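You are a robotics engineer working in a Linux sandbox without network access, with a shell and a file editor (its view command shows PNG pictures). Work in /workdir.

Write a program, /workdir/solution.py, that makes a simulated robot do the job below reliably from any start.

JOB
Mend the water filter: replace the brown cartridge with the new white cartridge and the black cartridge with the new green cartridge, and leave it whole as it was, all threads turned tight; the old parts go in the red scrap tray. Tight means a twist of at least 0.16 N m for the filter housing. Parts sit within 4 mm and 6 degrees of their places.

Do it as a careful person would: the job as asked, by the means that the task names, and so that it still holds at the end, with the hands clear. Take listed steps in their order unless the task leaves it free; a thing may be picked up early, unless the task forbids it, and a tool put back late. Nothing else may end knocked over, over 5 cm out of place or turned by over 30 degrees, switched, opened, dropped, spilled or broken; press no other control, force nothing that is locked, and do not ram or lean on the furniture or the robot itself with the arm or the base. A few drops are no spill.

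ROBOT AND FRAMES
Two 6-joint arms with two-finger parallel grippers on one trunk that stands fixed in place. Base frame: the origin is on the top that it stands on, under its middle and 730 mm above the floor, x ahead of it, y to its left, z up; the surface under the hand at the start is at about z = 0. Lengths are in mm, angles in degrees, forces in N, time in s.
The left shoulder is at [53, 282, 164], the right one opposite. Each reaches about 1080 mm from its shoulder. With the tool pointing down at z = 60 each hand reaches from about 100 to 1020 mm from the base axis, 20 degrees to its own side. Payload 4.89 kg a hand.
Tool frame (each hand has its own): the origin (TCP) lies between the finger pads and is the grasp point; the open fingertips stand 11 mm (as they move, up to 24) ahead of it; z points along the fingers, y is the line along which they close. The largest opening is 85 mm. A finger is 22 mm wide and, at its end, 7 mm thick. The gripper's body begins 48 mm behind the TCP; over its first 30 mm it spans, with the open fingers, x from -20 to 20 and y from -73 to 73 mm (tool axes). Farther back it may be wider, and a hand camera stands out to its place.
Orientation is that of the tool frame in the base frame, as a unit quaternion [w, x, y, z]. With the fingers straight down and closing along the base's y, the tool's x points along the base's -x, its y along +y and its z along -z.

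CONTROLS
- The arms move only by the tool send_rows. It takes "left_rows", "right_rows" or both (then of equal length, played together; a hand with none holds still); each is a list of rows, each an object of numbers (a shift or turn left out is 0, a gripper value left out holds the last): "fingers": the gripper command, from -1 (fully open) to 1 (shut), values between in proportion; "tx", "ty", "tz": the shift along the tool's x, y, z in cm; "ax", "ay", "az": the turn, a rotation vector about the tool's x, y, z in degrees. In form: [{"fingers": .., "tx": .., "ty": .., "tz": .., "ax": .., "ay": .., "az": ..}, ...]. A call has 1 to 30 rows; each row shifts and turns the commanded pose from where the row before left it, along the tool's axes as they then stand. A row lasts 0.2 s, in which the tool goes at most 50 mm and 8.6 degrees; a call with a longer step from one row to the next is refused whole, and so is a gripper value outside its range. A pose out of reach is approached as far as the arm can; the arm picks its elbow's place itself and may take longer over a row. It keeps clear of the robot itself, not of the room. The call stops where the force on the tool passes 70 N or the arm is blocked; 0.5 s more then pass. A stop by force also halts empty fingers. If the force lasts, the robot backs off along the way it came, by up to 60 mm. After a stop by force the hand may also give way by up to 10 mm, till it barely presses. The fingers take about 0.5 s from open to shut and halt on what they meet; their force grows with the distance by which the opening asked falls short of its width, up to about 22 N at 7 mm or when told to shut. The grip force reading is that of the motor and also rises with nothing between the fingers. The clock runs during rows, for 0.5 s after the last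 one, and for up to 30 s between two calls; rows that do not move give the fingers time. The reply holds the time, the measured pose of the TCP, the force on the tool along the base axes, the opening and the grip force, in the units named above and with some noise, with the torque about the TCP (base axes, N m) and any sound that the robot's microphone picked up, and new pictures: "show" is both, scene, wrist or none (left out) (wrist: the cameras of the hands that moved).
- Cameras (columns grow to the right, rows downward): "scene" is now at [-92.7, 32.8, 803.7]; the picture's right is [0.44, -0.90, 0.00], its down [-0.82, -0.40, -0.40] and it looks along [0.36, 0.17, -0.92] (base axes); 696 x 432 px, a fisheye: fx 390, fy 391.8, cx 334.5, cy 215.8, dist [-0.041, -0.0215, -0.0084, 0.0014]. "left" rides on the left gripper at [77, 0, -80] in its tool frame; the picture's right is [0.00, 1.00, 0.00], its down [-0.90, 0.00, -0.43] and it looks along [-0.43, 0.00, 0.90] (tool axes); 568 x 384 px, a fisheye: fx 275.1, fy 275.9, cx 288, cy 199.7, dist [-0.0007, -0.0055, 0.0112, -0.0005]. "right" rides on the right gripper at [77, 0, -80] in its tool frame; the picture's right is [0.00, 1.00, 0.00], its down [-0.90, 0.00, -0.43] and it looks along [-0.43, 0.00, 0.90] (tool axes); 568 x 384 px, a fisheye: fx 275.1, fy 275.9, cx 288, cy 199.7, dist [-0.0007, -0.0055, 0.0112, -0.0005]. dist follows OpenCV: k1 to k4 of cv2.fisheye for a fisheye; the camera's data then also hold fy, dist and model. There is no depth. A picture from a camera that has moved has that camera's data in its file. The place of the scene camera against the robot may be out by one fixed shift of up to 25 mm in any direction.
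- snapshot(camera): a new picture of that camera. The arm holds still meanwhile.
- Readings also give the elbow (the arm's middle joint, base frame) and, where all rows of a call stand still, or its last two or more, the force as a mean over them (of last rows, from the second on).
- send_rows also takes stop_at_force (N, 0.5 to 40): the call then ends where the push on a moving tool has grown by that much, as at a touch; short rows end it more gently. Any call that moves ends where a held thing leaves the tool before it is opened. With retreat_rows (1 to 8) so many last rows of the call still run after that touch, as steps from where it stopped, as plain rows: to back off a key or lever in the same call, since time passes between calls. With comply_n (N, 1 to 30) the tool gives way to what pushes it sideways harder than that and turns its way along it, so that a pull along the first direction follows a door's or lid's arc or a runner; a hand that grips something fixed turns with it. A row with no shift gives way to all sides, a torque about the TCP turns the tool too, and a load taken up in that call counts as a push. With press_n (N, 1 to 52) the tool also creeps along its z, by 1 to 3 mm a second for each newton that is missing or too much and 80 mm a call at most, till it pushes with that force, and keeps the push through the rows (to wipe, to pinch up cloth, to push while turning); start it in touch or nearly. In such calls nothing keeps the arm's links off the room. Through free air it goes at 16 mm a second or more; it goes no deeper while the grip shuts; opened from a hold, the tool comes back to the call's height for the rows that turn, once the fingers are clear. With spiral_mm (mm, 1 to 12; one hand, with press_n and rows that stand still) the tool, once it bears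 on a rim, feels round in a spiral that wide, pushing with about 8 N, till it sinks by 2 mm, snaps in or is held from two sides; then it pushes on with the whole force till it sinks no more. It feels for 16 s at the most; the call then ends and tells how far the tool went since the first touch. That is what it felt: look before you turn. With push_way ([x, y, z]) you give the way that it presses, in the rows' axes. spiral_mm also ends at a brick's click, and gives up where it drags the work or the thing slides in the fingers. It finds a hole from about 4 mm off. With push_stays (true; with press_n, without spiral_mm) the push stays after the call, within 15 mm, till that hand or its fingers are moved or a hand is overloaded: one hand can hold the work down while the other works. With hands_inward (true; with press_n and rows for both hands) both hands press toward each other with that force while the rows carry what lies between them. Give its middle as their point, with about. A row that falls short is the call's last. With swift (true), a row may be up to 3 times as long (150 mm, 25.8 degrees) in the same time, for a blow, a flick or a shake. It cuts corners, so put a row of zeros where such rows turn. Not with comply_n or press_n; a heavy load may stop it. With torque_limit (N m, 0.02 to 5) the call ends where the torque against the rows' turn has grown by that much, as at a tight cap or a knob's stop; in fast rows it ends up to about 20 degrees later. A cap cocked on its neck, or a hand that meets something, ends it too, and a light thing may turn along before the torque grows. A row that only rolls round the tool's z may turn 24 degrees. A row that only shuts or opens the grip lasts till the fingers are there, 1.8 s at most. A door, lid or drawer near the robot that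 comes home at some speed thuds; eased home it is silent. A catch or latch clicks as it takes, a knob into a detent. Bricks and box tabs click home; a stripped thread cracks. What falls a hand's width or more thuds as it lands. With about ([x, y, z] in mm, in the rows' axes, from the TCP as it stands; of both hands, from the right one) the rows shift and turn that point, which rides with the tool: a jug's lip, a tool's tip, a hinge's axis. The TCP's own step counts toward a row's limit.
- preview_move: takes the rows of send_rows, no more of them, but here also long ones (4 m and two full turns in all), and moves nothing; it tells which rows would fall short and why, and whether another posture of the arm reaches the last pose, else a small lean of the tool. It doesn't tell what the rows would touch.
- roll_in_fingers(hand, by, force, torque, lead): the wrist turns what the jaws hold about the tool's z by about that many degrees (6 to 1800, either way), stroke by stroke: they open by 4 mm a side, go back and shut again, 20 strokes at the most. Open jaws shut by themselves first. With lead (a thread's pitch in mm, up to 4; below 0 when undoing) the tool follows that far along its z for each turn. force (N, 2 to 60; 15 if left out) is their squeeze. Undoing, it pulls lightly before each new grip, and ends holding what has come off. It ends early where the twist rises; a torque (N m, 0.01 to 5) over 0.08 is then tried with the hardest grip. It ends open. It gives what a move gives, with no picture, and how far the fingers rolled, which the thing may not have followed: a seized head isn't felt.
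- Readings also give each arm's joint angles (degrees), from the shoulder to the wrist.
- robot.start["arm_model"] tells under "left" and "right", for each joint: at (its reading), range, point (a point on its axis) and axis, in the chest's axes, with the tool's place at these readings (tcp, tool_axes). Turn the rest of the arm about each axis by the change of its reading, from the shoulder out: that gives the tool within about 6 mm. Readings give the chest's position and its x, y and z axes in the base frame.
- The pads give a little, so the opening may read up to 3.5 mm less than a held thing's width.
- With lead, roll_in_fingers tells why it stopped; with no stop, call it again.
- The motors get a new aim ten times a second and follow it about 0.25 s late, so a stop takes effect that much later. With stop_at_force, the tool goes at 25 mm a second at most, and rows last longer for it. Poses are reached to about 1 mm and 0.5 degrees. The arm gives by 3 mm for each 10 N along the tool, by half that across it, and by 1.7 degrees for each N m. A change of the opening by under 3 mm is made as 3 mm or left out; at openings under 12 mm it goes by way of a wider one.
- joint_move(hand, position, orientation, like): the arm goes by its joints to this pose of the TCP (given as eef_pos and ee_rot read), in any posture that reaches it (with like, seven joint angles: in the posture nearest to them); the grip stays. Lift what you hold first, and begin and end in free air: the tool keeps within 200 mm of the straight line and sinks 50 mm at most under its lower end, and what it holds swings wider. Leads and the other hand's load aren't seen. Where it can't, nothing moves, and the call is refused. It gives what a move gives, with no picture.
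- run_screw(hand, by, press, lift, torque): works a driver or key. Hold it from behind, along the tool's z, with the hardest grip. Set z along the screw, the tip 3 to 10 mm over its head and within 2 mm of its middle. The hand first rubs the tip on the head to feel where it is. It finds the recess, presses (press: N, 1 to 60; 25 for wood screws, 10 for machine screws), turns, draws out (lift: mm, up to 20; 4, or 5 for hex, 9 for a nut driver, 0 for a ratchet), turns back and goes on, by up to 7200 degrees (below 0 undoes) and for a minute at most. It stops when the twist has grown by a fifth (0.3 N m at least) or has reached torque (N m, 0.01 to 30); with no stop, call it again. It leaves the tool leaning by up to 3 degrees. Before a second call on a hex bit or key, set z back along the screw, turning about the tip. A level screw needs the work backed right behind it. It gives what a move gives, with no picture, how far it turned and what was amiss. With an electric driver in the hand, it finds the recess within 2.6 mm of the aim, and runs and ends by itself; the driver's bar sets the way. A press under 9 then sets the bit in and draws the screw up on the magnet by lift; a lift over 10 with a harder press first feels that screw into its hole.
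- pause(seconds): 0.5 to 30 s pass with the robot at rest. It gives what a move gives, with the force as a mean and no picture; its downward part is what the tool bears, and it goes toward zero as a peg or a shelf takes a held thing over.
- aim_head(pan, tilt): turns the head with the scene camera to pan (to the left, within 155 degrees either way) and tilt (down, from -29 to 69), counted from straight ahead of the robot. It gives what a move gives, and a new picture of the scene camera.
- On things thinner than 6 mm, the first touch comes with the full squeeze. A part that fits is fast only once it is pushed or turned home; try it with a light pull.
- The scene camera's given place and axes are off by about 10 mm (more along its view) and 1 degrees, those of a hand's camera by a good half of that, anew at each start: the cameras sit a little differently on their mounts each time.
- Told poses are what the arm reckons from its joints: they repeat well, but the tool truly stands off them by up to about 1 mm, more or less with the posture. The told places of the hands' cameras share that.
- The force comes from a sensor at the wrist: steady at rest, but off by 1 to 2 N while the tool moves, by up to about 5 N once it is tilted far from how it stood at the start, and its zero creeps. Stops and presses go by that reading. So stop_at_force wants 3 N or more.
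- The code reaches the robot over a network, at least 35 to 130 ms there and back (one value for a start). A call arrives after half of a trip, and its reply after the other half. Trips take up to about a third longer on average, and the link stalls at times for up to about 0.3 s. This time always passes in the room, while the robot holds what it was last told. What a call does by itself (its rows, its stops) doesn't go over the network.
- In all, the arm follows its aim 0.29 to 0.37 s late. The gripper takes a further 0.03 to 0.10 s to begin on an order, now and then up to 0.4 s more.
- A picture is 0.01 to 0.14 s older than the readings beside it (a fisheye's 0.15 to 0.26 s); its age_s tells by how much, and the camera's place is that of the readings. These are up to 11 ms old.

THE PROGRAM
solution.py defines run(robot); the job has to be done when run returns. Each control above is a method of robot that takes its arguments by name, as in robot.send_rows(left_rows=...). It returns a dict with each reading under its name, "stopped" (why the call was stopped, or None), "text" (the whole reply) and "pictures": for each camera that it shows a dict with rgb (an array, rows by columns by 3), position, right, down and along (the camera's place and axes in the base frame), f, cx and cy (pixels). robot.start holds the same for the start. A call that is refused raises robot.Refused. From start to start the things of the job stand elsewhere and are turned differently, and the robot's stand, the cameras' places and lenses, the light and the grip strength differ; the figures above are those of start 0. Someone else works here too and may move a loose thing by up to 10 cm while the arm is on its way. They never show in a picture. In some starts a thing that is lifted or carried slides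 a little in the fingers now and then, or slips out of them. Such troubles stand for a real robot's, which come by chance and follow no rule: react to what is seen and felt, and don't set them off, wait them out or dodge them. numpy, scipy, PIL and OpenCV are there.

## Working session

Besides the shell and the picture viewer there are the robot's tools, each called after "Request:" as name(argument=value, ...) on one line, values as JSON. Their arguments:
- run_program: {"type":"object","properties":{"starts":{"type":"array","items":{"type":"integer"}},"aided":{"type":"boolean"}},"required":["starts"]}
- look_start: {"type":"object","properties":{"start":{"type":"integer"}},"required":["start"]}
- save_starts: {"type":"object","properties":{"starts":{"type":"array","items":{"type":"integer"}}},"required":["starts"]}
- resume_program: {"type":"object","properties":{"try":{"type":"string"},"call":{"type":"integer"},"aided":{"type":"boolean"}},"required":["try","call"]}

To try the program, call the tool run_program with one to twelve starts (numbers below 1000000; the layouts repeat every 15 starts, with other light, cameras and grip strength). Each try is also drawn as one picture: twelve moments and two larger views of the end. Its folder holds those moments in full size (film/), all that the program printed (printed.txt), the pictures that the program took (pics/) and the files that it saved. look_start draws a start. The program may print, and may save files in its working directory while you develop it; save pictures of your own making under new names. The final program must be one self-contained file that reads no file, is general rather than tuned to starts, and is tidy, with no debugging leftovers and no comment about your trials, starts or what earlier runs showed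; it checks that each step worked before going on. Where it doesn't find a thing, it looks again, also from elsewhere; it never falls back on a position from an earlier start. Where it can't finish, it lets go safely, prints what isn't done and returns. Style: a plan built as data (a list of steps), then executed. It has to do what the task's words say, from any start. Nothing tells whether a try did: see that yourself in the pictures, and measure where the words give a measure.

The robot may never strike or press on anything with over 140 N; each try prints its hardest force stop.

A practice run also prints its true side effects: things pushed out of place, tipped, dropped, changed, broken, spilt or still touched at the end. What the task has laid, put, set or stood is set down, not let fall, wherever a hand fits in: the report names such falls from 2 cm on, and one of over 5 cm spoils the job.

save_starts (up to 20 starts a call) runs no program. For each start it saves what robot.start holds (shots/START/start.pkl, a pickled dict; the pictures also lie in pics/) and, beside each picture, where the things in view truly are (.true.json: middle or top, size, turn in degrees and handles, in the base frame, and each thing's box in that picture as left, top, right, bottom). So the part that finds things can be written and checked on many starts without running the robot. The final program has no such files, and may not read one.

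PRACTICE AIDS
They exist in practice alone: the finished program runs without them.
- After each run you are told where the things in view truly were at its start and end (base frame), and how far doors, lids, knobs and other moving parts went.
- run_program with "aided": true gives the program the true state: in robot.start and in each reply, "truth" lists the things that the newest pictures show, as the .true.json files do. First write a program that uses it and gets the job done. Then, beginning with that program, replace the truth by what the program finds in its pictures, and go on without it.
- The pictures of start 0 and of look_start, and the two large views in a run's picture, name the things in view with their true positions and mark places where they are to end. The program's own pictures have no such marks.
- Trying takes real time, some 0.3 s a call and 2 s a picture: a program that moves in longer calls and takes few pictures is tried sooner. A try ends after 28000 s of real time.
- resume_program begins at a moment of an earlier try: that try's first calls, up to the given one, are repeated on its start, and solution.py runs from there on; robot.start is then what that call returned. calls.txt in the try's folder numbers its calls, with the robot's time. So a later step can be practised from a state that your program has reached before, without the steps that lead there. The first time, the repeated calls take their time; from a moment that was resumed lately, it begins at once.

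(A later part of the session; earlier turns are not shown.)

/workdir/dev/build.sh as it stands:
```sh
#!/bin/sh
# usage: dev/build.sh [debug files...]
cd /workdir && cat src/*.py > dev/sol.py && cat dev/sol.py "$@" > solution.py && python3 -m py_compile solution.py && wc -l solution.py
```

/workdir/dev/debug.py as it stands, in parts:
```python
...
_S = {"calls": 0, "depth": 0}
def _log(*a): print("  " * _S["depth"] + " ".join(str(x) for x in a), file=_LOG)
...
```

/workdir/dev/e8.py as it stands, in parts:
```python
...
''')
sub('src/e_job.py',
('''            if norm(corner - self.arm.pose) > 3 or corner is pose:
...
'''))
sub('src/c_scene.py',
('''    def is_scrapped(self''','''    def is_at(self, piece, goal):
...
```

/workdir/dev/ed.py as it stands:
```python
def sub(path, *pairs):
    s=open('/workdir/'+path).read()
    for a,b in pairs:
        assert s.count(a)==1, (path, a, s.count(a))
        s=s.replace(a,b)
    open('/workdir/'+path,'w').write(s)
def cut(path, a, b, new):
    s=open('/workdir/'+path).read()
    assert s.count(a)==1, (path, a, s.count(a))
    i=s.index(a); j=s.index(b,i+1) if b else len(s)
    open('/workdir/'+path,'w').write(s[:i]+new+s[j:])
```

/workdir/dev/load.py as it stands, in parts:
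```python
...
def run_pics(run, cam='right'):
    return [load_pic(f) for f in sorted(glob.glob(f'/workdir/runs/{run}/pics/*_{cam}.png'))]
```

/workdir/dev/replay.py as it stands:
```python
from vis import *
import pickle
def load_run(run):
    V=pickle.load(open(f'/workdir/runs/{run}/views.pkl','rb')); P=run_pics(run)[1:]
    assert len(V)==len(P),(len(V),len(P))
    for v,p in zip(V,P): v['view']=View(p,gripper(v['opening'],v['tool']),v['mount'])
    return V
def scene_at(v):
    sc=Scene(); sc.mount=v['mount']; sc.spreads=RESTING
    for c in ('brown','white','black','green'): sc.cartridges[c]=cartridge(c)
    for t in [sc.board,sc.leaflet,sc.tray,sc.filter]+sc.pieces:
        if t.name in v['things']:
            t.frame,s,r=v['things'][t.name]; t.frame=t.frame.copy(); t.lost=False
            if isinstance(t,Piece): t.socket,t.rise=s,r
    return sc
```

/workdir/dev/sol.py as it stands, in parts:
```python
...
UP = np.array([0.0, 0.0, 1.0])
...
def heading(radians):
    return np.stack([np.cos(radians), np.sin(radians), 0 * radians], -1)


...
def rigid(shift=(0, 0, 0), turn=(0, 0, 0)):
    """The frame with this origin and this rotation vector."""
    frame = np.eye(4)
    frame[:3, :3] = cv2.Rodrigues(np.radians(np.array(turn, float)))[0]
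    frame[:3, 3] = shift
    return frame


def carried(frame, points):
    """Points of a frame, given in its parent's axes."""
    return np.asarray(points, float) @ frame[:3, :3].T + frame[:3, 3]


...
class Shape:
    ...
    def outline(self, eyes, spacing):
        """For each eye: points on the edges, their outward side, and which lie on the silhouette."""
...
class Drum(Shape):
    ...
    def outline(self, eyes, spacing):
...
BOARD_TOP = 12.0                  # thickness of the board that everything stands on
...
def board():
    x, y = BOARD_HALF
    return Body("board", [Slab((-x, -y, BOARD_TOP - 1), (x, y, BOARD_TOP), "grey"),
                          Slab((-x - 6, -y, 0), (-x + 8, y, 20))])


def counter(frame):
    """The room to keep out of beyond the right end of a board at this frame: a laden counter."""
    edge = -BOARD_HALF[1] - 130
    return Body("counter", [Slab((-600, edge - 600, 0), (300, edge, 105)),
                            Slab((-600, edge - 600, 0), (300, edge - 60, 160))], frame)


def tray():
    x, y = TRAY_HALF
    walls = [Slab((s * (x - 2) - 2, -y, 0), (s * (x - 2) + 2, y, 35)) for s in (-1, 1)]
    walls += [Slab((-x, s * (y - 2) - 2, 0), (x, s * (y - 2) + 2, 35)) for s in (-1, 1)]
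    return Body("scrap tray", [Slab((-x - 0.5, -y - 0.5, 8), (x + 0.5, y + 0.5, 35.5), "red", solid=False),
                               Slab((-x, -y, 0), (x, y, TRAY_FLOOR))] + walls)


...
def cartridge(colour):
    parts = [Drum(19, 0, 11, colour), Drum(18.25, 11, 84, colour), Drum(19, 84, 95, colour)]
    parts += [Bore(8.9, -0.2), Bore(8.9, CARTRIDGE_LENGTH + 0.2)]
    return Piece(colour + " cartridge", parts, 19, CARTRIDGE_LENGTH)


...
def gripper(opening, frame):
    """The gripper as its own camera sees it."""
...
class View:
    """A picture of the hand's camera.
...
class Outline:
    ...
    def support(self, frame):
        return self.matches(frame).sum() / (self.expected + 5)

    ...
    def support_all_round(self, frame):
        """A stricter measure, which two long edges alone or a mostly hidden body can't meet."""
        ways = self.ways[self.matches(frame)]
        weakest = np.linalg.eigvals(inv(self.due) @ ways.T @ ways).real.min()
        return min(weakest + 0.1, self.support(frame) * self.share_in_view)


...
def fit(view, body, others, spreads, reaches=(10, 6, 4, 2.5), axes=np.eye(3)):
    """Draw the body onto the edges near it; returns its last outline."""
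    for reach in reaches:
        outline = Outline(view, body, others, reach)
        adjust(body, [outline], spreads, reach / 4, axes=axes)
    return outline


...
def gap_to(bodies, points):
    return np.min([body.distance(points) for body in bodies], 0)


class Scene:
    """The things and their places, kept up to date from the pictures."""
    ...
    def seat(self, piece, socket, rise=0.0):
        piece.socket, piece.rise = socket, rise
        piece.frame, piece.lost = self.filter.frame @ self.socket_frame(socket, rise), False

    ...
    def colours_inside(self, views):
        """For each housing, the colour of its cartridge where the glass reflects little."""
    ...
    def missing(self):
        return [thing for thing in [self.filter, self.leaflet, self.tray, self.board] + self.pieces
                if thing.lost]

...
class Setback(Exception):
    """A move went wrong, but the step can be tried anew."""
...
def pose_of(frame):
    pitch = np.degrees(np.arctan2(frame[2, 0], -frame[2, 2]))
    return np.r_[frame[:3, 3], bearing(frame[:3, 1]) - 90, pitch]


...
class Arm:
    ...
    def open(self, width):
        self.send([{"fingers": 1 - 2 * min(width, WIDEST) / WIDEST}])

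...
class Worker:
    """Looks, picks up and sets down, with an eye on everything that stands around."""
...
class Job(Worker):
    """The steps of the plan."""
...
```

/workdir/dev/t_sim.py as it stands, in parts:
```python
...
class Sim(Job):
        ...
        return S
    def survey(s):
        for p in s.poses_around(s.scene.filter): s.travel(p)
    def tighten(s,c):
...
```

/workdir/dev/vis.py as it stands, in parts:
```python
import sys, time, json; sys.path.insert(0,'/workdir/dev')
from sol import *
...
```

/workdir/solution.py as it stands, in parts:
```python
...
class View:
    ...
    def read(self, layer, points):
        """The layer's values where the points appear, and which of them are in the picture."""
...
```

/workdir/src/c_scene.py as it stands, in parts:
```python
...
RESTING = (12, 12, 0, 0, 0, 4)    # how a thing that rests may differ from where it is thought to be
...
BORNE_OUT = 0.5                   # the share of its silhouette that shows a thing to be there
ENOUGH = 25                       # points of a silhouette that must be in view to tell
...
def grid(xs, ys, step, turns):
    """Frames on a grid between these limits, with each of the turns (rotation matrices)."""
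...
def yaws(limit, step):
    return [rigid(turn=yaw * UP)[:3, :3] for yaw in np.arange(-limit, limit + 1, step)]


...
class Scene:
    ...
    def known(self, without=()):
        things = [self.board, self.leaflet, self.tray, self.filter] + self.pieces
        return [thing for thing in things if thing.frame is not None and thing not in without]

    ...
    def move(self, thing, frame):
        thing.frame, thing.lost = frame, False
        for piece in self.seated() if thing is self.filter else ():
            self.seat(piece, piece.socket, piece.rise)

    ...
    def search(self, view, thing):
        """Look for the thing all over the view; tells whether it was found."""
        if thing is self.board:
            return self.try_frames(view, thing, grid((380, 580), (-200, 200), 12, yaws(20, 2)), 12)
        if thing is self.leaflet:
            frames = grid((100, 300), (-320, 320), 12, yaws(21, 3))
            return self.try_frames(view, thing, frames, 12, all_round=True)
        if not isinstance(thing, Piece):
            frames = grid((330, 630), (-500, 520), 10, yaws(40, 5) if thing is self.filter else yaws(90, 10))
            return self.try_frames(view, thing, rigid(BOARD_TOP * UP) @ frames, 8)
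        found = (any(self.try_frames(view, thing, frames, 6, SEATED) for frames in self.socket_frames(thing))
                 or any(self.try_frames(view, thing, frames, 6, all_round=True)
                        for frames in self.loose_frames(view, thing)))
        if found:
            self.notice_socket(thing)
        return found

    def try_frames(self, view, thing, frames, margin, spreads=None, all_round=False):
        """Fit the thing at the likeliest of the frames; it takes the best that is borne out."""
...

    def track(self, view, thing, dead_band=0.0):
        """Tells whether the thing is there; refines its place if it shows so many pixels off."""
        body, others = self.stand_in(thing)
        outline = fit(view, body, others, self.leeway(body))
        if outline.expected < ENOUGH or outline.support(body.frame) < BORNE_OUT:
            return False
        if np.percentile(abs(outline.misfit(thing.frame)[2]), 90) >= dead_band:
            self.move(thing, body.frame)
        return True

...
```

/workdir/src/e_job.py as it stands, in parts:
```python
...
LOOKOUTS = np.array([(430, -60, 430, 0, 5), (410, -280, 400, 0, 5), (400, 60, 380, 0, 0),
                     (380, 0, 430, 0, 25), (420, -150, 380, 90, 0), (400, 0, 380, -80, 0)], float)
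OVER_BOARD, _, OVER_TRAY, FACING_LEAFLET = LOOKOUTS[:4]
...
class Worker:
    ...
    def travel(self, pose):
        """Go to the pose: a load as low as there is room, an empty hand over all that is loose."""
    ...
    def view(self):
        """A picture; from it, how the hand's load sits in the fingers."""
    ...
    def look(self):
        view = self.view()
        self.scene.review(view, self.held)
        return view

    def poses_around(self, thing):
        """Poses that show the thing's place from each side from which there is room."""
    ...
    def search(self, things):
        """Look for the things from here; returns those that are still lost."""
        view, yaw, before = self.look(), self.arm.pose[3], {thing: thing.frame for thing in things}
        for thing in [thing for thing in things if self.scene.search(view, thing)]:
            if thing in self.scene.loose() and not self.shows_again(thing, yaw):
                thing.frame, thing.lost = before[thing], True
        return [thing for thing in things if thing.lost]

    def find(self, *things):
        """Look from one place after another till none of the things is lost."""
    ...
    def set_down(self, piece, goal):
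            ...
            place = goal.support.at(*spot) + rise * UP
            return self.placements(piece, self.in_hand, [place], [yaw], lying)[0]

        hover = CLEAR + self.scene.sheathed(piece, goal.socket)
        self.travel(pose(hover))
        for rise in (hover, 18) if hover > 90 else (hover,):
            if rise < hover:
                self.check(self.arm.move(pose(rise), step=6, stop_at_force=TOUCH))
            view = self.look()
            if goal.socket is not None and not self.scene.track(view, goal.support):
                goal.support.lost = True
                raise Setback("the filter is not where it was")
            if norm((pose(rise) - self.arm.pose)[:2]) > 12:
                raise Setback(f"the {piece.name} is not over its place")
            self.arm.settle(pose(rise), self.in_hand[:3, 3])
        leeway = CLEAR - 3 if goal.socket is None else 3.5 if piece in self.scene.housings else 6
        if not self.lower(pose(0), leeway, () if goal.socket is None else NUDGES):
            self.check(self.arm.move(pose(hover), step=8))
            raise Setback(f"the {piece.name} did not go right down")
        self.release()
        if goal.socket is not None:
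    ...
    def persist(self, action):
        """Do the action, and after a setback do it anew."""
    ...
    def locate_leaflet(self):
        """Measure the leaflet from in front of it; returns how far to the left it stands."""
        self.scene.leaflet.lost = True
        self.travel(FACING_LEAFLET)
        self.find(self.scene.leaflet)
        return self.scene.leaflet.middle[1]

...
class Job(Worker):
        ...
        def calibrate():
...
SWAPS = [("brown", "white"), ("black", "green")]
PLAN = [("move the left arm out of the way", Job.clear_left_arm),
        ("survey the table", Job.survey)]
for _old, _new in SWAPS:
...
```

View /workdir/pics/m.png

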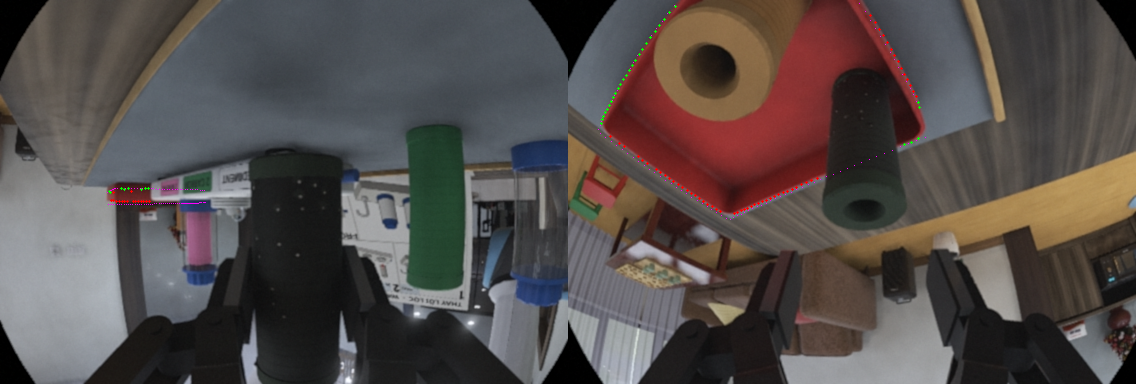

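```bash
cd /workdir && cat > /tmp/e.py <<'EOF'
import sys; sys.path.insert(0,'/workdir/dev')
from ed import *
sub('src/c_scene.py',
('''        if not isinstance(thing, Piece):
            frames = grid((330, 630), (-500, 520), 10, yaws(40, 5) if thing is self.filter else yaws(90, 10))
            return self.try_frames(view, thing, rigid(BOARD_TOP * UP) @ frames, 8)
''','''        if not isinstance(thing, Piece):
            is_tray = thing is self.tray
            frames = grid((330, 630), (-500, 520), 10, yaws(90, 10) if is_tray else yaws(40, 5))
            return self.try_frames(view, thing, rigid(BOARD_TOP * UP) @ frames, 8, all_round=is_tray)
'''),
('def track(self, view, thing, dead_band=0.0):','def track(self, view, thing, dead_band=0.0, least=BORNE_OUT):'),
('if outline.expected < ENOUGH or outline.support(body.frame) < BORNE_OUT:','if outline.expected < ENOUGH or outline.support(body.frame) < least:'))
sub('src/e_job.py',
('''            view = self.look()
            if goal.socket is not None and not self.scene.track(view, goal.support):
                goal.support.lost = True
                raise Setback("the filter is not where it was")
''','''            view, least = self.look(), BORNE_OUT / 2 if goal.socket is None else BORNE_OUT
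            if goal.support is not self.scene.board and not self.scene.track(view, goal.support, least=least):
                goal.support.lost = True
                raise Setback(f"the {goal.support.name} is not where it was")
'''))
EOF
python3 /tmp/e.py; dev/build.sh >/dev/null; cat > /tmp/t.py <<'EOF'
import sys, glob, os; sys.path.insert(0,'/workdir/dev')
from replay import *
runs=sorted(os.path.basename(os.path.dirname(p)) for p in glob.glob('/workdir/runs/0[23]*/views.pkl'))
for r in runs:
    if r[:3] not in ('028','034','035'): continue
    try: V=load_run(r); first=next(v for v in V[8:] if 'scrap tray' in v['things'] and 'green cartridge' in v['things'])
    except Exception: continue
    ym=first['things']['filter'][0][1,3]; T=rigid((475,round(ym/5)*5+335,12)); out=[]
    for L in (LOOKOUTS[0],LOOKOUTS[2]):
        for v in V:
            if norm(pose_of(v['tool'])-L)<6:
                sc=scene_at(v); sc.mount=v['view'].mount=first['mount']; sc.tray.frame=None; sc.tray.lost=True
                if sc.filter.frame is None: sc.move(sc.filter,first['things']['filter'][0])
                ok=sc.search(v['view'],sc.tray)
                b=copy.copy(sc.tray); b.frame=T.copy(); o=fit(v['view'],b,sc.known([sc.tray]),RESTING)
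                out.append(((sc.tray.middle-T[:3,3])[:2].round().tolist() if ok else None,'%.2f %.2f'%(o.support_all_round(b.frame),o.share_in_view))); break
    print(r,round(ym),out,flush=True)
EOF
python3 /tmp/t.py
```

```text
028_start110 34 [([4.0, -1.0], '0.80 0.91'), ([3.0, -1.0], '0.75 0.82')]
028_start111 -64 [([-6.0, 1.0], '0.83 0.91'), ([-4.0, 1.0], '0.82 0.96')]
028_start112 -65 [([-1.0, 1.0], '0.83 0.92'), ([-0.0, 1.0], '0.81 0.93')]
028_start113 -65 [([-0.0, 1.0], '0.83 0.92'), ([0.0, 1.0], '0.83 0.93')]
028_start114 -16 [([5.0, -2.0], '0.82 0.91'), ([4.0, -2.0], '0.71 0.83')]
028_start115 35 [([2.0, 0.0], '0.83 0.91'), ([2.0, 1.0], '0.78 0.88')]
028_start116 34 [([3.0, -1.0], '0.80 0.90'), ([3.0, -1.0], '0.77 0.90')]
028_start117 35 [([1.0, 1.0], '0.83 0.91'), ([0.0, 1.0], '0.74 0.84')]
028_start118 34 [([3.0, -1.0], '0.82 0.91'), ([2.0, -1.0], '0.81 0.90')]
028_start119 -65 [([-5.0, 1.0], '0.85 0.93'), ([-2.0, 1.0], '0.83 0.92')]
028_start120 34 [([1.0, -1.0], '0.80 0.90'), ([1.0, -1.0], '0.72 0.81')]
028_start121 35 [([1.0, 0.0], '0.81 0.91'), ([1.0, 0.0], '0.76 0.83')]
034_start122 35 [([2.0, -1.0], '0.81 0.90'), ([2.0, -1.0], '0.81 0.90')]
034_start123 -65 [([-3.0, 0.0], '0.83 0.92'), ([-2.0, 0.0], '0.82 0.92')]
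034_start124 -65 [([1.0, 1.0], '0.84 0.92'), ([1.0, 1.0], '0.87 0.99')]
034_start125 35 [([1.0, 2.0], '0.82 0.90'), ([1.0, 1.0], '0.77 0.84')]
034_start126 -65 [([-2.0, 1.0], '0.84 0.93'), ([-1.0, 1.0], '0.90 1.00')]
034_start127 -65 [([-5.0, 0.0], '0.84 0.92'), ([-2.0, 1.0], '0.81 0.92')]
034_start128 -65 [([-4.0, 0.0], '0.82 0.92'), ([-2.0, 1.0], '0.82 0.92')]
034_start129 -16 [([5.0, 1.0], '0.81 0.90'), ([3.0, 0.0], '0.74 0.84')]
034_start130 35 [([2.0, 1.0], '0.81 0.91'), ([2.0, 1.0], '0.78 0.88')]
034_start131 34 [([3.0, -0.0], '0.81 0.91'), ([3.0, -0.0], '0.78 0.90')]
034_start132 34 [([3.0, -0.0], '0.83 0.91'), ([3.0, -0.0], '0.78 0.87')]
034_start133 35 [([1.0, 0.0], '0.82 0.90'), ([2.0, 0.0], '0.81 0.90')]
035_start2 35 [([1.0, -1.0], '0.81 0.90'), ([1.0, -1.0], '0.77 0.87')]
035_start3 -65 [([-4.0, 0.0], '0.82 0.92'), ([-2.0, 1.0], '0.82 0.91')]
035_start7 -64 [([2.0, 2.0], '0.82 0.92'), ([2.0, 2.0], '0.84 0.93')]
```

```bash
cd /workdir && cat > dev/x_moved.py <<'EOF'


# ---- staged false beliefs, as if a loose thing had been moved (not part of the final program)
_rng = np.random.default_rng()
_M = set()
def _shift(job, thing):
    sc = job.scene
    for _ in range(200):
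        d = _rng.uniform(40, 100) * heading(_rng.uniform(0, 7)); q = thing.middle + d
        r = 125 if thing is sc.tray else thing.radius + 10
        others = sc.known([thing, sc.board, job.held] + (list(sc.cartridges.values()) if thing is sc.tray else []))
        p = carried(inv(sc.board.frame), q)
        if gap_to(others, np.array([[q[0], q[1], 40]]))[0] > r * (0.65 if thing is sc.tray else 1) and abs(p[0]) < (70 if thing is sc.tray else 135) and abs(p[1]) < 400:
            thing.frame = rigid(d) @ thing.frame; _log("######## belief of", thing.name, "shifted by", d); return
_take = Worker.take
def _xtake(self, piece, goal):
    if piece.socket is None and piece.name not in _M and not piece.fallen:
        _M.add(piece.name); _shift(self, piece)
    return _take(self, piece, goal)
Worker.take = _xtake
_scrap = Job.scrap
_in_tray = Scene.in_tray
def _xin_tray(self, piece):
    if piece.name.startswith("brown") and "tray" not in _M:
        _M.add("tray"); _shift(_S["job"], self.tray)
    return _in_tray(self, piece)
Scene.in_tray = _xin_tray
EOF
dev/build.sh dev/debug.py dev/x_moved.py
```

```text
1899 solution.py
```

Request:
run_program(starts=[46,47,49,52,54,57], aided=true)

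```text
start 46: the program ran to its end; ended at 749 s after 444 calls; force stops 0; side effects: none; picture: runs/037_start46/film.png
truly, at the start (base frame, mm): white cartridge middle [510.0, -181.0, 60.0], turned -112.0 degrees; green cartridge middle [445.0, -237.0, 60.0], turned 92.0 degrees; pink cartridge middle [475.0, 125.0, 96.0], turned 90.0 degrees; filter housing middle [475.0, -55.0, 111.0], turned 90.0 degrees; filter housing middle [475.0, 35.0, 111.0], turned 90.0 degrees; filter housing middle [475.0, 125.0, 111.0], turned 90.0 degrees; brown cartridge middle [475.0, -55.0, 96.0], turned 90.0 degrees; black cartridge middle [475.0, 35.0, 96.0], turned 90.0 degrees; purifier scrap top [475.0, 370.0, 16.0], turned 90.0 degrees; red scrap tray middle [475.0, 370.0, 30.0], turned 90.0 degrees; water filter base middle [475.0, 56.0, 75.0], turned 90.0 degrees; grey board middle [475.0, 55.0, 10.0], turned 90.0 degrees
truly, at the end (base frame, mm): white cartridge middle [474.0, -55.0, 96.0], turned -82.0 degrees; green cartridge middle [474.0, 33.0, 96.0], turned 62.0 degrees; pink cartridge middle [475.0, 124.0, 96.0], turned 90.0 degrees; filter housing middle [474.0, -56.0, 111.0], turned -161.0 degrees; filter housing middle [475.0, 34.0, 111.0], turned -148.0 degrees; filter housing middle [475.0, 124.0, 111.0], turned 90.0 degrees; brown cartridge middle [435.0, 356.0, 64.0], turned -89.0 degrees; black cartridge middle [515.0, 326.0, 64.0], turned -150.0 degrees; purifier scrap top [475.0, 370.0, 16.0], turned 90.0 degrees; water filter base middle [475.0, 55.0, 75.0], turned 90.0 degrees; grey board middle [475.0, 55.0, 10.0], turned 90.0 degrees; filter leaflet middle [197.0, -82.0, 133.0], turned 90.0 degrees
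truly, parts that move: herb spinner crank turns from 0 (shut) to 360 (open) degrees: -0 at the start, -0 to -0 on the way, -0 at the end
Trying again: the scrap tray is not where it was
Trying again: the brown cartridge is not where it was
Trying again: the white cartridge is not where it was
Trying again: the housing 1 is not where it was
Trying again: the green cartridge is not where it was
Trying again: the housing 2 is not where it was
The filter is mended.

start 47: the program ran to its end; ended at 905 s after 519 calls; force stops 0; side effects: none; picture: runs/037_start47/film.png
truly, at the start (base frame, mm): white cartridge middle [609.0, -250.0, 60.0], turned -162.0 degrees; green cartridge middle [460.0, -279.0, 60.0], turned -134.0 degrees; pink cartridge middle [475.0, 125.0, 96.0], turned 90.0 degrees; filter housing middle [475.0, -55.0, 111.0], turned 90.0 degrees; filter housing middle [475.0, 35.0, 111.0], turned 90.0 degrees; filter housing middle [475.0, 125.0, 111.0], turned 90.0 degrees; brown cartridge middle [475.0, -55.0, 96.0], turned 90.0 degrees; black cartridge middle [475.0, 35.0, 96.0], turned 90.0 degrees; purifier scrap top [475.0, 370.0, 16.0], turned 90.0 degrees; red scrap tray middle [475.0, 370.0, 30.0], turned 90.0 degrees; water filter base middle [475.0, 56.0, 75.0], turned 90.0 degrees; grey board middle [475.0, 55.0, 10.0], turned 90.0 degrees
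truly, at the end (base frame, mm): white cartridge middle [475.0, -56.0, 96.0], turned -133.0 degrees; green cartridge middle [475.0, 34.0, 96.0], turned -104.0 degrees; pink cartridge middle [475.0, 124.0, 96.0], turned 90.0 degrees; filter housing middle [474.0, -56.0, 111.0], turned -149.0 degrees; filter housing middle [475.0, 34.0, 111.0], turned -147.0 degrees; filter housing middle [475.0, 124.0, 111.0], turned 90.0 degrees; brown cartridge middle [461.0, 355.0, 64.0], turned -14.0 degrees; black cartridge middle [409.0, 412.0, 64.0], turned -60.0 degrees; purifier scrap top [475.0, 370.0, 16.0], turned 90.0 degrees; water filter base middle [475.0, 56.0, 75.0], turned 90.0 degrees; filter leaflet middle [175.0, -21.0, 133.0], turned 93.0 degrees; grey board middle [475.0, 55.0, 10.0], turned 90.0 degrees
truly, parts that move: herb spinner crank turns from 0 (shut) to 360 (open) degrees: -0 at the start, -0 to -0 on the way, -0 at the end
Trying again: the hand was stopped on its way
Trying again: the brown cartridge is not where it was
Trying again: the brown cartridge is not over its place
Trying again: the white cartridge is not where it was
Trying again: the housing 1 is not where it was
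Trying again: the green cartridge is not where it was
Trying again: the housing 2 is not where it was
The filter is mended.

start 49: the program ran to its end; ended at 748 s after 460 calls; force stops 0; side effects: none; picture: runs/037_start49/film.png
truly, at the start (base frame, mm): white cartridge middle [424.0, -292.0, 60.0], turned -117.0 degrees; green cartridge middle [607.0, -252.0, 60.0], turned -167.0 degrees; pink cartridge middle [475.0, 25.0, 96.0], turned 90.0 degrees; filter housing middle [475.0, -155.0, 111.0], turned 90.0 degrees; filter housing middle [475.0, -65.0, 111.0], turned 90.0 degrees; filter housing middle [475.0, 25.0, 111.0], turned 90.0 degrees; brown cartridge middle [475.0, -155.0, 96.0], turned 90.0 degrees; black cartridge middle [475.0, -65.0, 96.0], turned 90.0 degrees; purifier scrap top [475.0, 270.0, 16.0], turned 90.0 degrees; red scrap tray middle [475.0, 270.0, 30.0], turned 90.0 degrees; water filter base middle [475.0, -44.0, 75.0], turned 90.0 degrees; grey board middle [475.0, -45.0, 10.0], turned 90.0 degrees
truly, at the end (base frame, mm): white cartridge middle [472.0, -156.0, 96.0], turned -53.0 degrees; green cartridge middle [473.0, -65.0, 96.0], turned 163.0 degrees; pink cartridge middle [474.0, 25.0, 96.0], turned 89.0 degrees; filter housing middle [472.0, -155.0, 111.0], turned -169.0 degrees; filter housing middle [473.0, -65.0, 111.0], turned -164.0 degrees; filter housing middle [474.0, 25.0, 111.0], turned 89.0 degrees; brown cartridge middle [434.0, 256.0, 64.0], turned -35.0 degrees; black cartridge middle [516.0, 228.0, 64.0], turned 149.0 degrees; purifier scrap top [475.0, 270.0, 16.0], turned 90.0 degrees; water filter base middle [473.0, -44.0, 75.0], turned 89.0 degrees; filter leaflet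 middle [181.0, -2.0, 133.0], turned 85.0 degrees; grey board middle [475.0, -45.0, 10.0], turned 90.0 degrees; red scrap tray middle [475.0, 270.0, 30.0], turned 90.0 degrees
Trying again: the scrap tray is not where it was
Trying again: the brown cartridge is not where it was
Trying again: the white cartridge is not where it was
Trying again: the housing 1 is not where it was
Trying again: the green cartridge is not where it was
Trying again: the housing 2 is not where it was
The filter is mended.

start 52: the program ran to its end; ended at 858 s after 492 calls; force stops 0; side effects: none; picture: runs/037_start52/film.png
truly, at the start (base frame, mm): white cartridge middle [532.0, -321.0, 60.0], turned -67.0 degrees; green cartridge middle [432.0, -267.0, 60.0], turned -22.0 degrees; pink cartridge middle [475.0, 25.0, 96.0], turned 90.0 degrees; filter housing middle [475.0, -155.0, 111.0], turned 90.0 degrees; filter housing middle [475.0, -65.0, 111.0], turned 90.0 degrees; filter housing middle [475.0, 25.0, 111.0], turned 90.0 degrees; brown cartridge middle [475.0, -155.0, 96.0], turned 90.0 degrees; black cartridge middle [475.0, -65.0, 96.0], turned 90.0 degrees; purifier scrap top [475.0, 270.0, 16.0], turned 90.0 degrees; red scrap tray middle [475.0, 270.0, 30.0], turned 90.0 degrees; water filter base middle [475.0, -43.0, 75.0], turned 90.0 degrees; grey board middle [475.0, -45.0, 10.0], turned 90.0 degrees; filter leaflet middle [198.0, -106.0, 133.0], turned 89.0 degrees
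truly, at the end (base frame, mm): white cartridge middle [472.0, -156.0, 96.0], turned 52.0 degrees; green cartridge middle [472.0, -65.0, 96.0], turned -37.0 degrees; pink cartridge middle [474.0, 25.0, 96.0], turned 89.0 degrees; filter housing middle [472.0, -155.0, 111.0], turned -147.0 degrees; filter housing middle [473.0, -65.0, 111.0], turned -164.0 degrees; filter housing middle [474.0, 25.0, 111.0], turned 89.0 degrees; brown cartridge middle [514.0, 257.0, 64.0], turned 89.0 degrees; black cartridge middle [407.0, 230.0, 64.0], turned 103.0 degrees; purifier scrap top [475.0, 270.0, 16.0], turned 90.0 degrees; water filter base middle [473.0, -44.0, 75.0], turned 89.0 degrees; filter leaflet middle [191.0, -101.0, 133.0], turned 89.0 degrees; grey board middle [475.0, -45.0, 10.0], turned 90.0 degrees; red scrap tray middle [475.0, 270.0, 30.0], turned 90.0 degrees
Trying again: the brown cartridge is not over its place
Trying again: the brown cartridge is not where it was
Trying again: the white cartridge is not where it was
Trying again: the housing 1 is not where it was
Trying again: the green cartridge is not where it was
Trying again: the housing 2 is not where it was
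The filter is mended.

start 54: the program ran to its end; ended at 760 s after 458 calls; force stops 0; side effects: none; picture: runs/037_start54/film.png
truly, at the start (base frame, mm): white cartridge middle [534.0, -398.0, 60.0], turned -76.0 degrees; green cartridge middle [573.0, -114.0, 60.0], turned 133.0 degrees; pink cartridge middle [475.0, 75.0, 96.0], turned 90.0 degrees; filter housing middle [475.0, -105.0, 111.0], turned 90.0 degrees; filter housing middle [475.0, -15.0, 111.0], turned 90.0 degrees; filter housing middle [475.0, 75.0, 111.0], turned 90.0 degrees; brown cartridge middle [475.0, -105.0, 96.0], turned 90.0 degrees; black cartridge middle [475.0, -15.0, 96.0], turned 90.0 degrees; purifier scrap top [475.0, 320.0, 16.0], turned 90.0 degrees; filter leaflet middle [174.0, 107.0, 133.0], turned 92.0 degrees; water filter base middle [475.0, 6.0, 75.0], turned 90.0 degrees; grey board middle [475.0, 5.0, 10.0], turned 90.0 degrees; red scrap tray middle [475.0, 320.0, 30.0], turned 90.0 degrees
truly, at the end (base frame, mm): white cartridge middle [474.0, -106.0, 96.0], turned -15.0 degrees; green cartridge middle [474.0, -16.0, 96.0], turned 119.0 degrees; pink cartridge middle [475.0, 74.0, 96.0], turned 90.0 degrees; filter housing middle [474.0, -106.0, 111.0], turned -159.0 degrees; filter housing middle [474.0, -16.0, 111.0], turned -163.0 degrees; filter housing middle [475.0, 74.0, 111.0], turned 90.0 degrees; brown cartridge middle [435.0, 307.0, 64.0], turned 90.0 degrees; black cartridge middle [541.0, 277.0, 64.0], turned -14.0 degrees; purifier scrap top [475.0, 320.0, 16.0], turned 90.0 degrees; water filter base middle [474.0, 6.0, 75.0], turned 90.0 degrees; filter leaflet middle [175.0, 107.0, 133.0], turned 92.0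 degrees; grey board middle [475.0, 5.0, 10.0], turned 90.0 degrees
Trying again: the brown cartridge is not over its place
Trying again: the brown cartridge is not where it was
Trying again: the white cartridge is not where it was
Trying again: the housing 1 is not where it was
Trying again: the green cartridge is not where it was
Trying again: the housing 2 is not where it was
The filter is mended.

start 57: the program ran to its end; ended at 746 s after 441 calls; force stops 0; side effects: none; picture: runs/037_start57/film.png
truly, at the start (base frame, mm): white cartridge middle [514.0, -208.0, 60.0], turned 58.0 degrees; green cartridge middle [379.0, 93.0, 60.0], turned -61.0 degrees; pink cartridge middle [475.0, 125.0, 96.0], turned 90.0 degrees; filter housing middle [475.0, -55.0, 111.0], turned 90.0 degrees; filter housing middle [475.0, 35.0, 111.0], turned 90.0 degrees; filter housing middle [475.0, 125.0, 111.0], turned 90.0 degrees; brown cartridge middle [475.0, -55.0, 96.0], turned 90.0 degrees; black cartridge middle [475.0, 35.0, 96.0], turned 90.0 degrees; purifier scrap top [475.0, 370.0, 16.0], turned 90.0 degrees; red scrap tray middle [475.0, 370.0, 30.0], turned 90.0 degrees; water filter base middle [475.0, 56.0, 75.0], turned 90.0 degrees; grey board middle [475.0, 55.0, 10.0], turned 90.0 degrees
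truly, at the end (base frame, mm): white cartridge middle [474.0, -55.0, 96.0], turned 28.0 degrees; green cartridge middle [475.0, 33.0, 96.0], turned -92.0 degrees; pink cartridge middle [475.0, 124.0, 96.0], turned 90.0 degrees; filter housing middle [474.0, -56.0, 111.0], turned -147.0 degrees; filter housing middle [475.0, 34.0, 111.0], turned -147.0 degrees; filter housing middle [475.0, 124.0, 111.0], turned 90.0 degrees; brown cartridge middle [435.0, 356.0, 64.0], turned -14.0 degrees; black cartridge middle [516.0, 326.0, 64.0], turned -150.0 degrees; purifier scrap top [475.0, 370.0, 16.0], turned 90.0 degrees; water filter base middle [475.0, 55.0, 75.0], turned 90.0 degrees; filter leaflet middle [184.0, -51.0, 133.0], turned 94.0 degrees; grey board middle [475.0, 55.0, 10.0], turned 90.0 degrees
Trying again: the brown cartridge is not over its place
Trying again: the brown cartridge is not where it was
Trying again: the white cartridge is not where it was
Trying again: the housing 1 is not where it was
Trying again: the green cartridge is not where it was
Trying again: the housing 2 is not where it was
The filter is mended.
```

```bash
cd /workdir; f() { sed 's/^ *//; s/  */ /g; s/array//g; s/{[^}]*}//' | cut -c1-170; }; grep -n -B14 -A6 "stopped on its way" runs/037_start47/log.txt | f | head -40; cat > /tmp/t.py <<'EOF'
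import pickle,sys
for r in sys.argv[1:]:
    V=pickle.load(open(f'/workdir/runs/{r}/views.pkl','rb')); last=None
    for v in V:
        for t in v['truth'] or []:
            if t['name']=='filter leaflet':
                if t['centre']!=last: print(r,v['t'],t['centre'],t['yaw'],'belief',v['things'].get('leaflet',[None])[0][:2,3].round() if 'leaflet' in v['things'] else None)
                last=t['centre']; lt=v['t']
EOF
python3 /tmp/t.py 037_start47 037_start52; grep -n "SLIDE\|=====\|########" runs/037_start52/log.txt | f
```

```text
135- track filter True n137 s0.84 [475.4 34.1 12. ] d [-0.4 0.3 0. ] err [ 0.6 -0.9] tilt 0 yaw 90.0 yaw -0.6
136- confirm brown cartridge True n102 s0.82 [474.7 -55.4 95.8] d [-0.4 0.4 0.4] err [-1.3 -0.4 -0.2] tilt 0 lean 0.0 rise 0.3
137- GRIP brown cartridge 38
138- > t150.9 1 [ 474.8 -55.4 127.3 -224.9 -15. ] F [-0.4 -0.1 -0.4] T 0.000 w 37.5 
139- LIFT brown cartridge
140- > t153.1 7 [ 474.6 -55.3 177.2 -224.9 -15. ] F [-0.1 -0.8 -1.1] T -0.030 w 37.5 
141- > t154.2 picture [ 474.7 -55.3 177. -224.9 -15. ]
142- track_held brown cartridge None n97 s0.88 (still n82 s0.56) [474.6 -55.3 145.5] d [0. 0. 0.] err [-0.4 0.7 0.5] tilt 0 lean 0.0 rise 0.3
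143- SET_DOWN brown cartridge Goal
144- TRAVEL [384.5 376.3 123. 120. -15. ]
145- > t157.1 9 [ 319.8 8.7 171.4 -227.2 -15.2] F [ 0.3 -1.3 -1.1] T -0.030 w 37.5 
146- > t161.0 15 [ 319.1 289.3 150.1 -237. -15. ] F [-0.4 -0.9 -0.6] T -0.020 w 37.5 
147- > t163.0 6 [ 383.8 376. 143.3 -240. -15. ] F [ 0.1 -0.7 -0.7] T -0.020 w 37.5 
148- > t164.7 2  [ 384. 375.6 126.1 -240. -15. ] F [ 0.3 -0.4 -0.3] T 0.030 w 37.5 stopped in row 2 : touch 
149: !! travel Setback the hand was stopped on its way
150: !! set_down Setback the hand was stopped on its way
151- BACK_OFF
152- FIND
153- BRING brown cartridge method
154- FIND
155- LIFT brown cartridge
156- > t167.4 4 [ 384. 375.5 154.9 -240. -15. ] F [ 0. -0.8 -0.6] T -0.010 w 37.5 
037_start47 6.2 [175.0, -24.0, 133.0] 93.0 belief None
037_start47 340.7 [174.0, 11.0, 133.0] 94.0 belief [175.  15.]
037_start47 900.6 [175.0, -21.0, 133.0] 93.0 belief [176. -24.]
037_start52 7.0 [198.0, -106.0, 133.0] 89.0 belief None
037_start52 259.4 [199.0, -106.0, 133.0] 90.0 belief [ 200. -107.]
037_start52 669.3 [190.0, -11.0, 133.0] 92.0 belief [200.  -7.]
037_start52 853.4 [191.0, -101.0, 133.0] 89.0 belief [ 194. -108.]
1:===== move the left arm out of the way t 0.0 cpu 0
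3:===== survey the table t 5.9 cpu 0
59:===== unscrew the housing of the brown cartridge and stand it by t 57.3 cpu 5
119:===== put the brown cartridge in the scrap tray t 130.6 cpu 7
122: ######## belief of scrap tray shifted by [-39.3 7.9 0. ]
176: ######## belief of brown cartridge shifted by [21.9 48.5 0. ]
224:===== fit the white cartridge t 229.5 cpu 12
227: ######## belief of white cartridge shifted by [-42.6 -81.8 0. ]
292:===== put the housing over the white cartridge t 306.7 cpu 20
295: ######## belief of housing 1 shifted by [ -4.4 -88.9 0. ]
351:===== tighten the housing of the white cartridge t 358.8 cpu 23
422:===== unscrew the housing of the black cartridge and stand it by t 454.3 cpu 24
483:===== put the black cartridge in the scrap tray t 534.4 cpu 26
524:===== fit the green cartridge t 576.1 cpu 30
527: ######## belief of green cartridge shifted by [ -2.2 -92.9 0. ]
589:===== put the housing over the green cartridge t 639.6 cpu 34
592: ######## belief of housing 2 shifted by [94. -3. 0.]
593: SLIDE_LEAFLET 100
669:===== tighten the housing of the green cartridge t 728.1 cpu 39
742:===== put the leaflet back if it was slid aside t 824.8 cpu 42
744:SLIDE_LEAFLET -96.3
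765:===== take the hand clear and look the work over t 853.4 cpu 43
```

```bash
cd /workdir
dev/build.sh && awk 'length>110{print FILENAME": "FNR": "length}' solution.py; python3 -m pyflakes solution.py 2>&1 | head; python3 - <<'EOF'
import ast,re,collections
s=open('/workdir/solution.py').read(); t=ast.parse(s)
words=collections.Counter(re.findall(r'[A-Za-z_]\w*',s))
defs=[n.name for n in ast.walk(t) if isinstance(n,(ast.FunctionDef,ast.ClassDef))]+[x.id for n in t.body if isinstance(n,ast.Assign) for x in ast.walk(n) if isinstance(x,ast.Name) and isinstance(x.ctx,ast.Store)]
print([d for d in defs if words[d]<2])
attrs={n.attr for n in ast.walk(t) if isinstance(n,ast.Attribute) and isinstance(n.ctx,ast.Store)}
loads={n.attr for n in ast.walk(t) if isinstance(n,ast.Attribute) and isinstance(n.ctx,ast.Load)}
print(attrs-loads)
print([l for l in s.split('\n') if re.search(r'truth|open\(["\']|pickle|debug|start \d|trial|earlier run|print',l)])
EOF
sed -n '/# -- looking/,/# -- choosing/p' solution.py; sed -n '/def survey/,/def reach_knob/p' solution.py
```

```text
1784 solution.py
python3.13: No module named pyflakes
[]
set()
['                print("Trying again:", reason)', '            print(f"Could not {title}: {trouble}.")', '            print("Not done: " + "; ".join(entry[0] for entry in PLAN[done:]) + ".")', '    print("The filter is mended.")']
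    # -- looking

    def view(self):
        """A picture; from it, how the hand's load sits in the fingers."""
        picture = self.arm.picture()
        tool = self.arm.frame
        view = View(picture, gripper(self.arm.opening, tool), self.scene.mount)
        self.check()
        if self.held is not None:
            self.held.frame = tool @ self.in_hand
            self.scene.track_held(view, self.held, tool)
            self.in_hand = inv(tool) @ self.held.frame
        return view

    def look(self):
        view = self.view()
        self.scene.review(view, self.held)
        return view

    def poses_around(self, thing):
        """Poses that show the thing's place from each side from which there is room."""
        for yaw in (-90, 0, 90, 175):
            poses = np.array([(*(thing.middle - back * heading(np.radians(yaw)))[:2], 240, yaw, 0)
                              for back in (70, 35, 0)])
            costs = self.cramping(poses, self.arm.opening) + [0, 5, 10]
            if np.isfinite(costs.min()):
                yield poses[costs.argmin()]

    def roomy(self, poses):
        return (pose for pose in poses if clearances(pose, self.balls(), self.obstacles()).min() >= 10)

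    def shows_again(self, piece, yaw):
        """Whether a piece sighted at this yaw shows from another side too, as far as can be told."""
        sides = [pose for pose in [*self.poses_around(piece), *LOOKOUTS] if abs(pose[3] - yaw) > 45]
        doubted = False
        for pose in itertools.islice(self.roomy(sides), 3):
            self.travel(pose)
            view = self.view()
            if self.scene.track(view, piece):
                return True
            doubted = doubted or self.scene.in_view(view, piece)
        return not doubted

    def search(self, things):
        """Look for the things from here; returns those that are still lost."""
        view, yaw, before = self.look(), self.arm.pose[3], {thing: thing.frame for thing in things}
        for thing in [thing for thing in things if self.scene.search(view, thing)]:
            if thing in self.scene.loose() and not self.shows_again(thing, yaw):
                thing.frame, thing.lost = before[thing], True
        return [thing for thing in things if thing.lost]

    def find(self, *things):
        """Look from one place after another till none of the things is lost."""
        lost = [thing for thing in things if thing.lost]
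        last_seen = [thing for thing in lost if isinstance(thing, Piece) and thing.frame is not None]
        near = [pose for thing in last_seen for pose in self.poses_around(thing)]
        poses = self.roomy([*near, *LOOKOUTS, *raised(LOOKOUTS, -90)])
        while lost and (lost := self.search(lost)):
            pose = next(poses, None)
            if pose is None:
                raise Unfinished("not to be seen: " + ", ".join(thing.name for thing in lost))
            self.travel(pose)

    # -- choosing poses
    def survey(self):
        """Find everything, calibrate the camera, and see which cartridge sits in which socket."""
        scene = self.scene

        def calibrate():
            scene.filter.lost = True
            self.travel(OVER_BOARD)
            self.find(scene.filter)
            views = [self.view()]
            for pose in self.poses_around(scene.filter):
                self.travel(pose)
                views.append(self.view())
            if not scene.calibrate(views):
                raise Setback("the views of the filter do not agree")
            return views

        def find_the_rest():
            self.locate_leaflet()
            self.travel(OVER_BOARD)
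            self.find(*scene.missing())

        self.persist(lambda: self.find(scene.leaflet))
        red, green, blue = scene.colours_inside(self.persist(calibrate)).T
        self.sockets = {"brown": int(np.argmax(green - blue)), "black": int(np.argmin(red))}
        if self.sockets["brown"] == self.sockets["black"] or max(green - blue) < 6:
            raise Unfinished("the old cartridges cannot be told apart")
        for old, new in SWAPS:
            scene.cartridges[old], scene.cartridges[new] = cartridge(old), cartridge(new)
            scene.seat(scene.cartridges[old], self.sockets[old])
        self.persist(find_the_rest)
        self.fixtures.append(counter(scene.board.frame))

    def reach_knob(self, piece, yaw):
```

```bash
cd /workdir && cat > /tmp/e.py <<'EOF'
import sys; sys.path.insert(0,'/workdir/dev')
from ed import *
cut('src/e_job.py','    def survey(self):','    def reach_knob','''    def study_filter(self):
        """Calibrate the camera on the filter, and see which cartridge sits in which socket."""
        scene = self.scene

        def action():
            self.find(scene.leaflet)
            scene.filter.lost = True
            self.travel(OVER_BOARD)
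            self.find(scene.filter)
            views = [self.view()]
            for pose in self.poses_around(scene.filter):
                self.travel(pose)
                views.append(self.view())
            if not scene.calibrate(views):
                raise Setback("the views of the filter do not agree")
            red, green, blue = scene.colours_inside(views).T
            self.sockets = {"brown": int(np.argmax(green - blue)), "black": int(np.argmin(red))}
            if self.sockets["brown"] == self.sockets["black"] or max(green - blue) < 6:
                raise Setback("the old cartridges cannot be told apart")

        self.persist(action)
        for old, new in SWAPS:
            scene.cartridges[old], scene.cartridges[new] = cartridge(old), cartridge(new)
            scene.seat(scene.cartridges[old], self.sockets[old])

    def survey(self):
        def action():
            self.locate_leaflet()
            self.travel(OVER_BOARD)
            self.find(*self.scene.missing())

        self.persist(action)
        self.fixtures.append(counter(self.scene.board.frame))

''')
sub('src/e_job.py',('''        ("survey the table", Job.survey)]''','''        ("find the filter and tell its cartridges apart", Job.study_filter),
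        ("find the new cartridges and the scrap tray", Job.survey)]'''))
sub('dev/t_sim.py',('    def survey(s):\n','    def survey(s): pass\n    def study_filter(s):\n'))
EOF
python3 /tmp/e.py; dev/build.sh; cat > /tmp/t.py <<'EOF'
import sys, glob, os; sys.path.insert(0,'/workdir/dev')
from replay import *
runs=sorted(os.path.basename(os.path.dirname(p)) for p in glob.glob('/workdir/runs/0[23]*/views.pkl'))
R=[];N=[]
for r in runs:
    try:
        V=pickle.load(open(f'/workdir/runs/{r}/views.pkl','rb')); P=run_pics(r)[1:12]
    except Exception as e: continue
    first=next((v for v in V if 'green cartridge' in v['things']),None)
    if first is None: continue
    sc=scene_at(first); views=[]
    for k in range(3): sc.seat(sc.housings[k],k)
    for v,p in zip(V,P):
        if 'filter' in v['things'] and 'brown cartridge' not in v['things'] : views.append(View(p,gripper(v['opening'],v['tool']),first['mount']))
    sc.cartridges={}
    if len(views)<2: print(r,len(views)); continue
    red,green,blue=sc.colours_inside(views).T; gb=green-blue
    R.append((gb[0],gb[0]-max(gb[1:]),min(red[0],red[2])-red[1],len(views))); N.append(r)
R=np.array(R); print(len(R)); print(np.percentile(R,[0,5,50,100],axis=0)); print([N[k] for k in R.argmin(0)])
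EOF
python3 /tmp/t.py
```

```text
1787 solution.py
100
[[ 12.1   11.83  37.01   4.  ]
 [ 12.94  17.53  45.71   4.  ]
 [ 22.63  23.54  58.5    4.  ]
 [ 44.07  40.93 104.6    5.  ]]
['021_start55', '028_start115', '028_start115', '020_start45']
```

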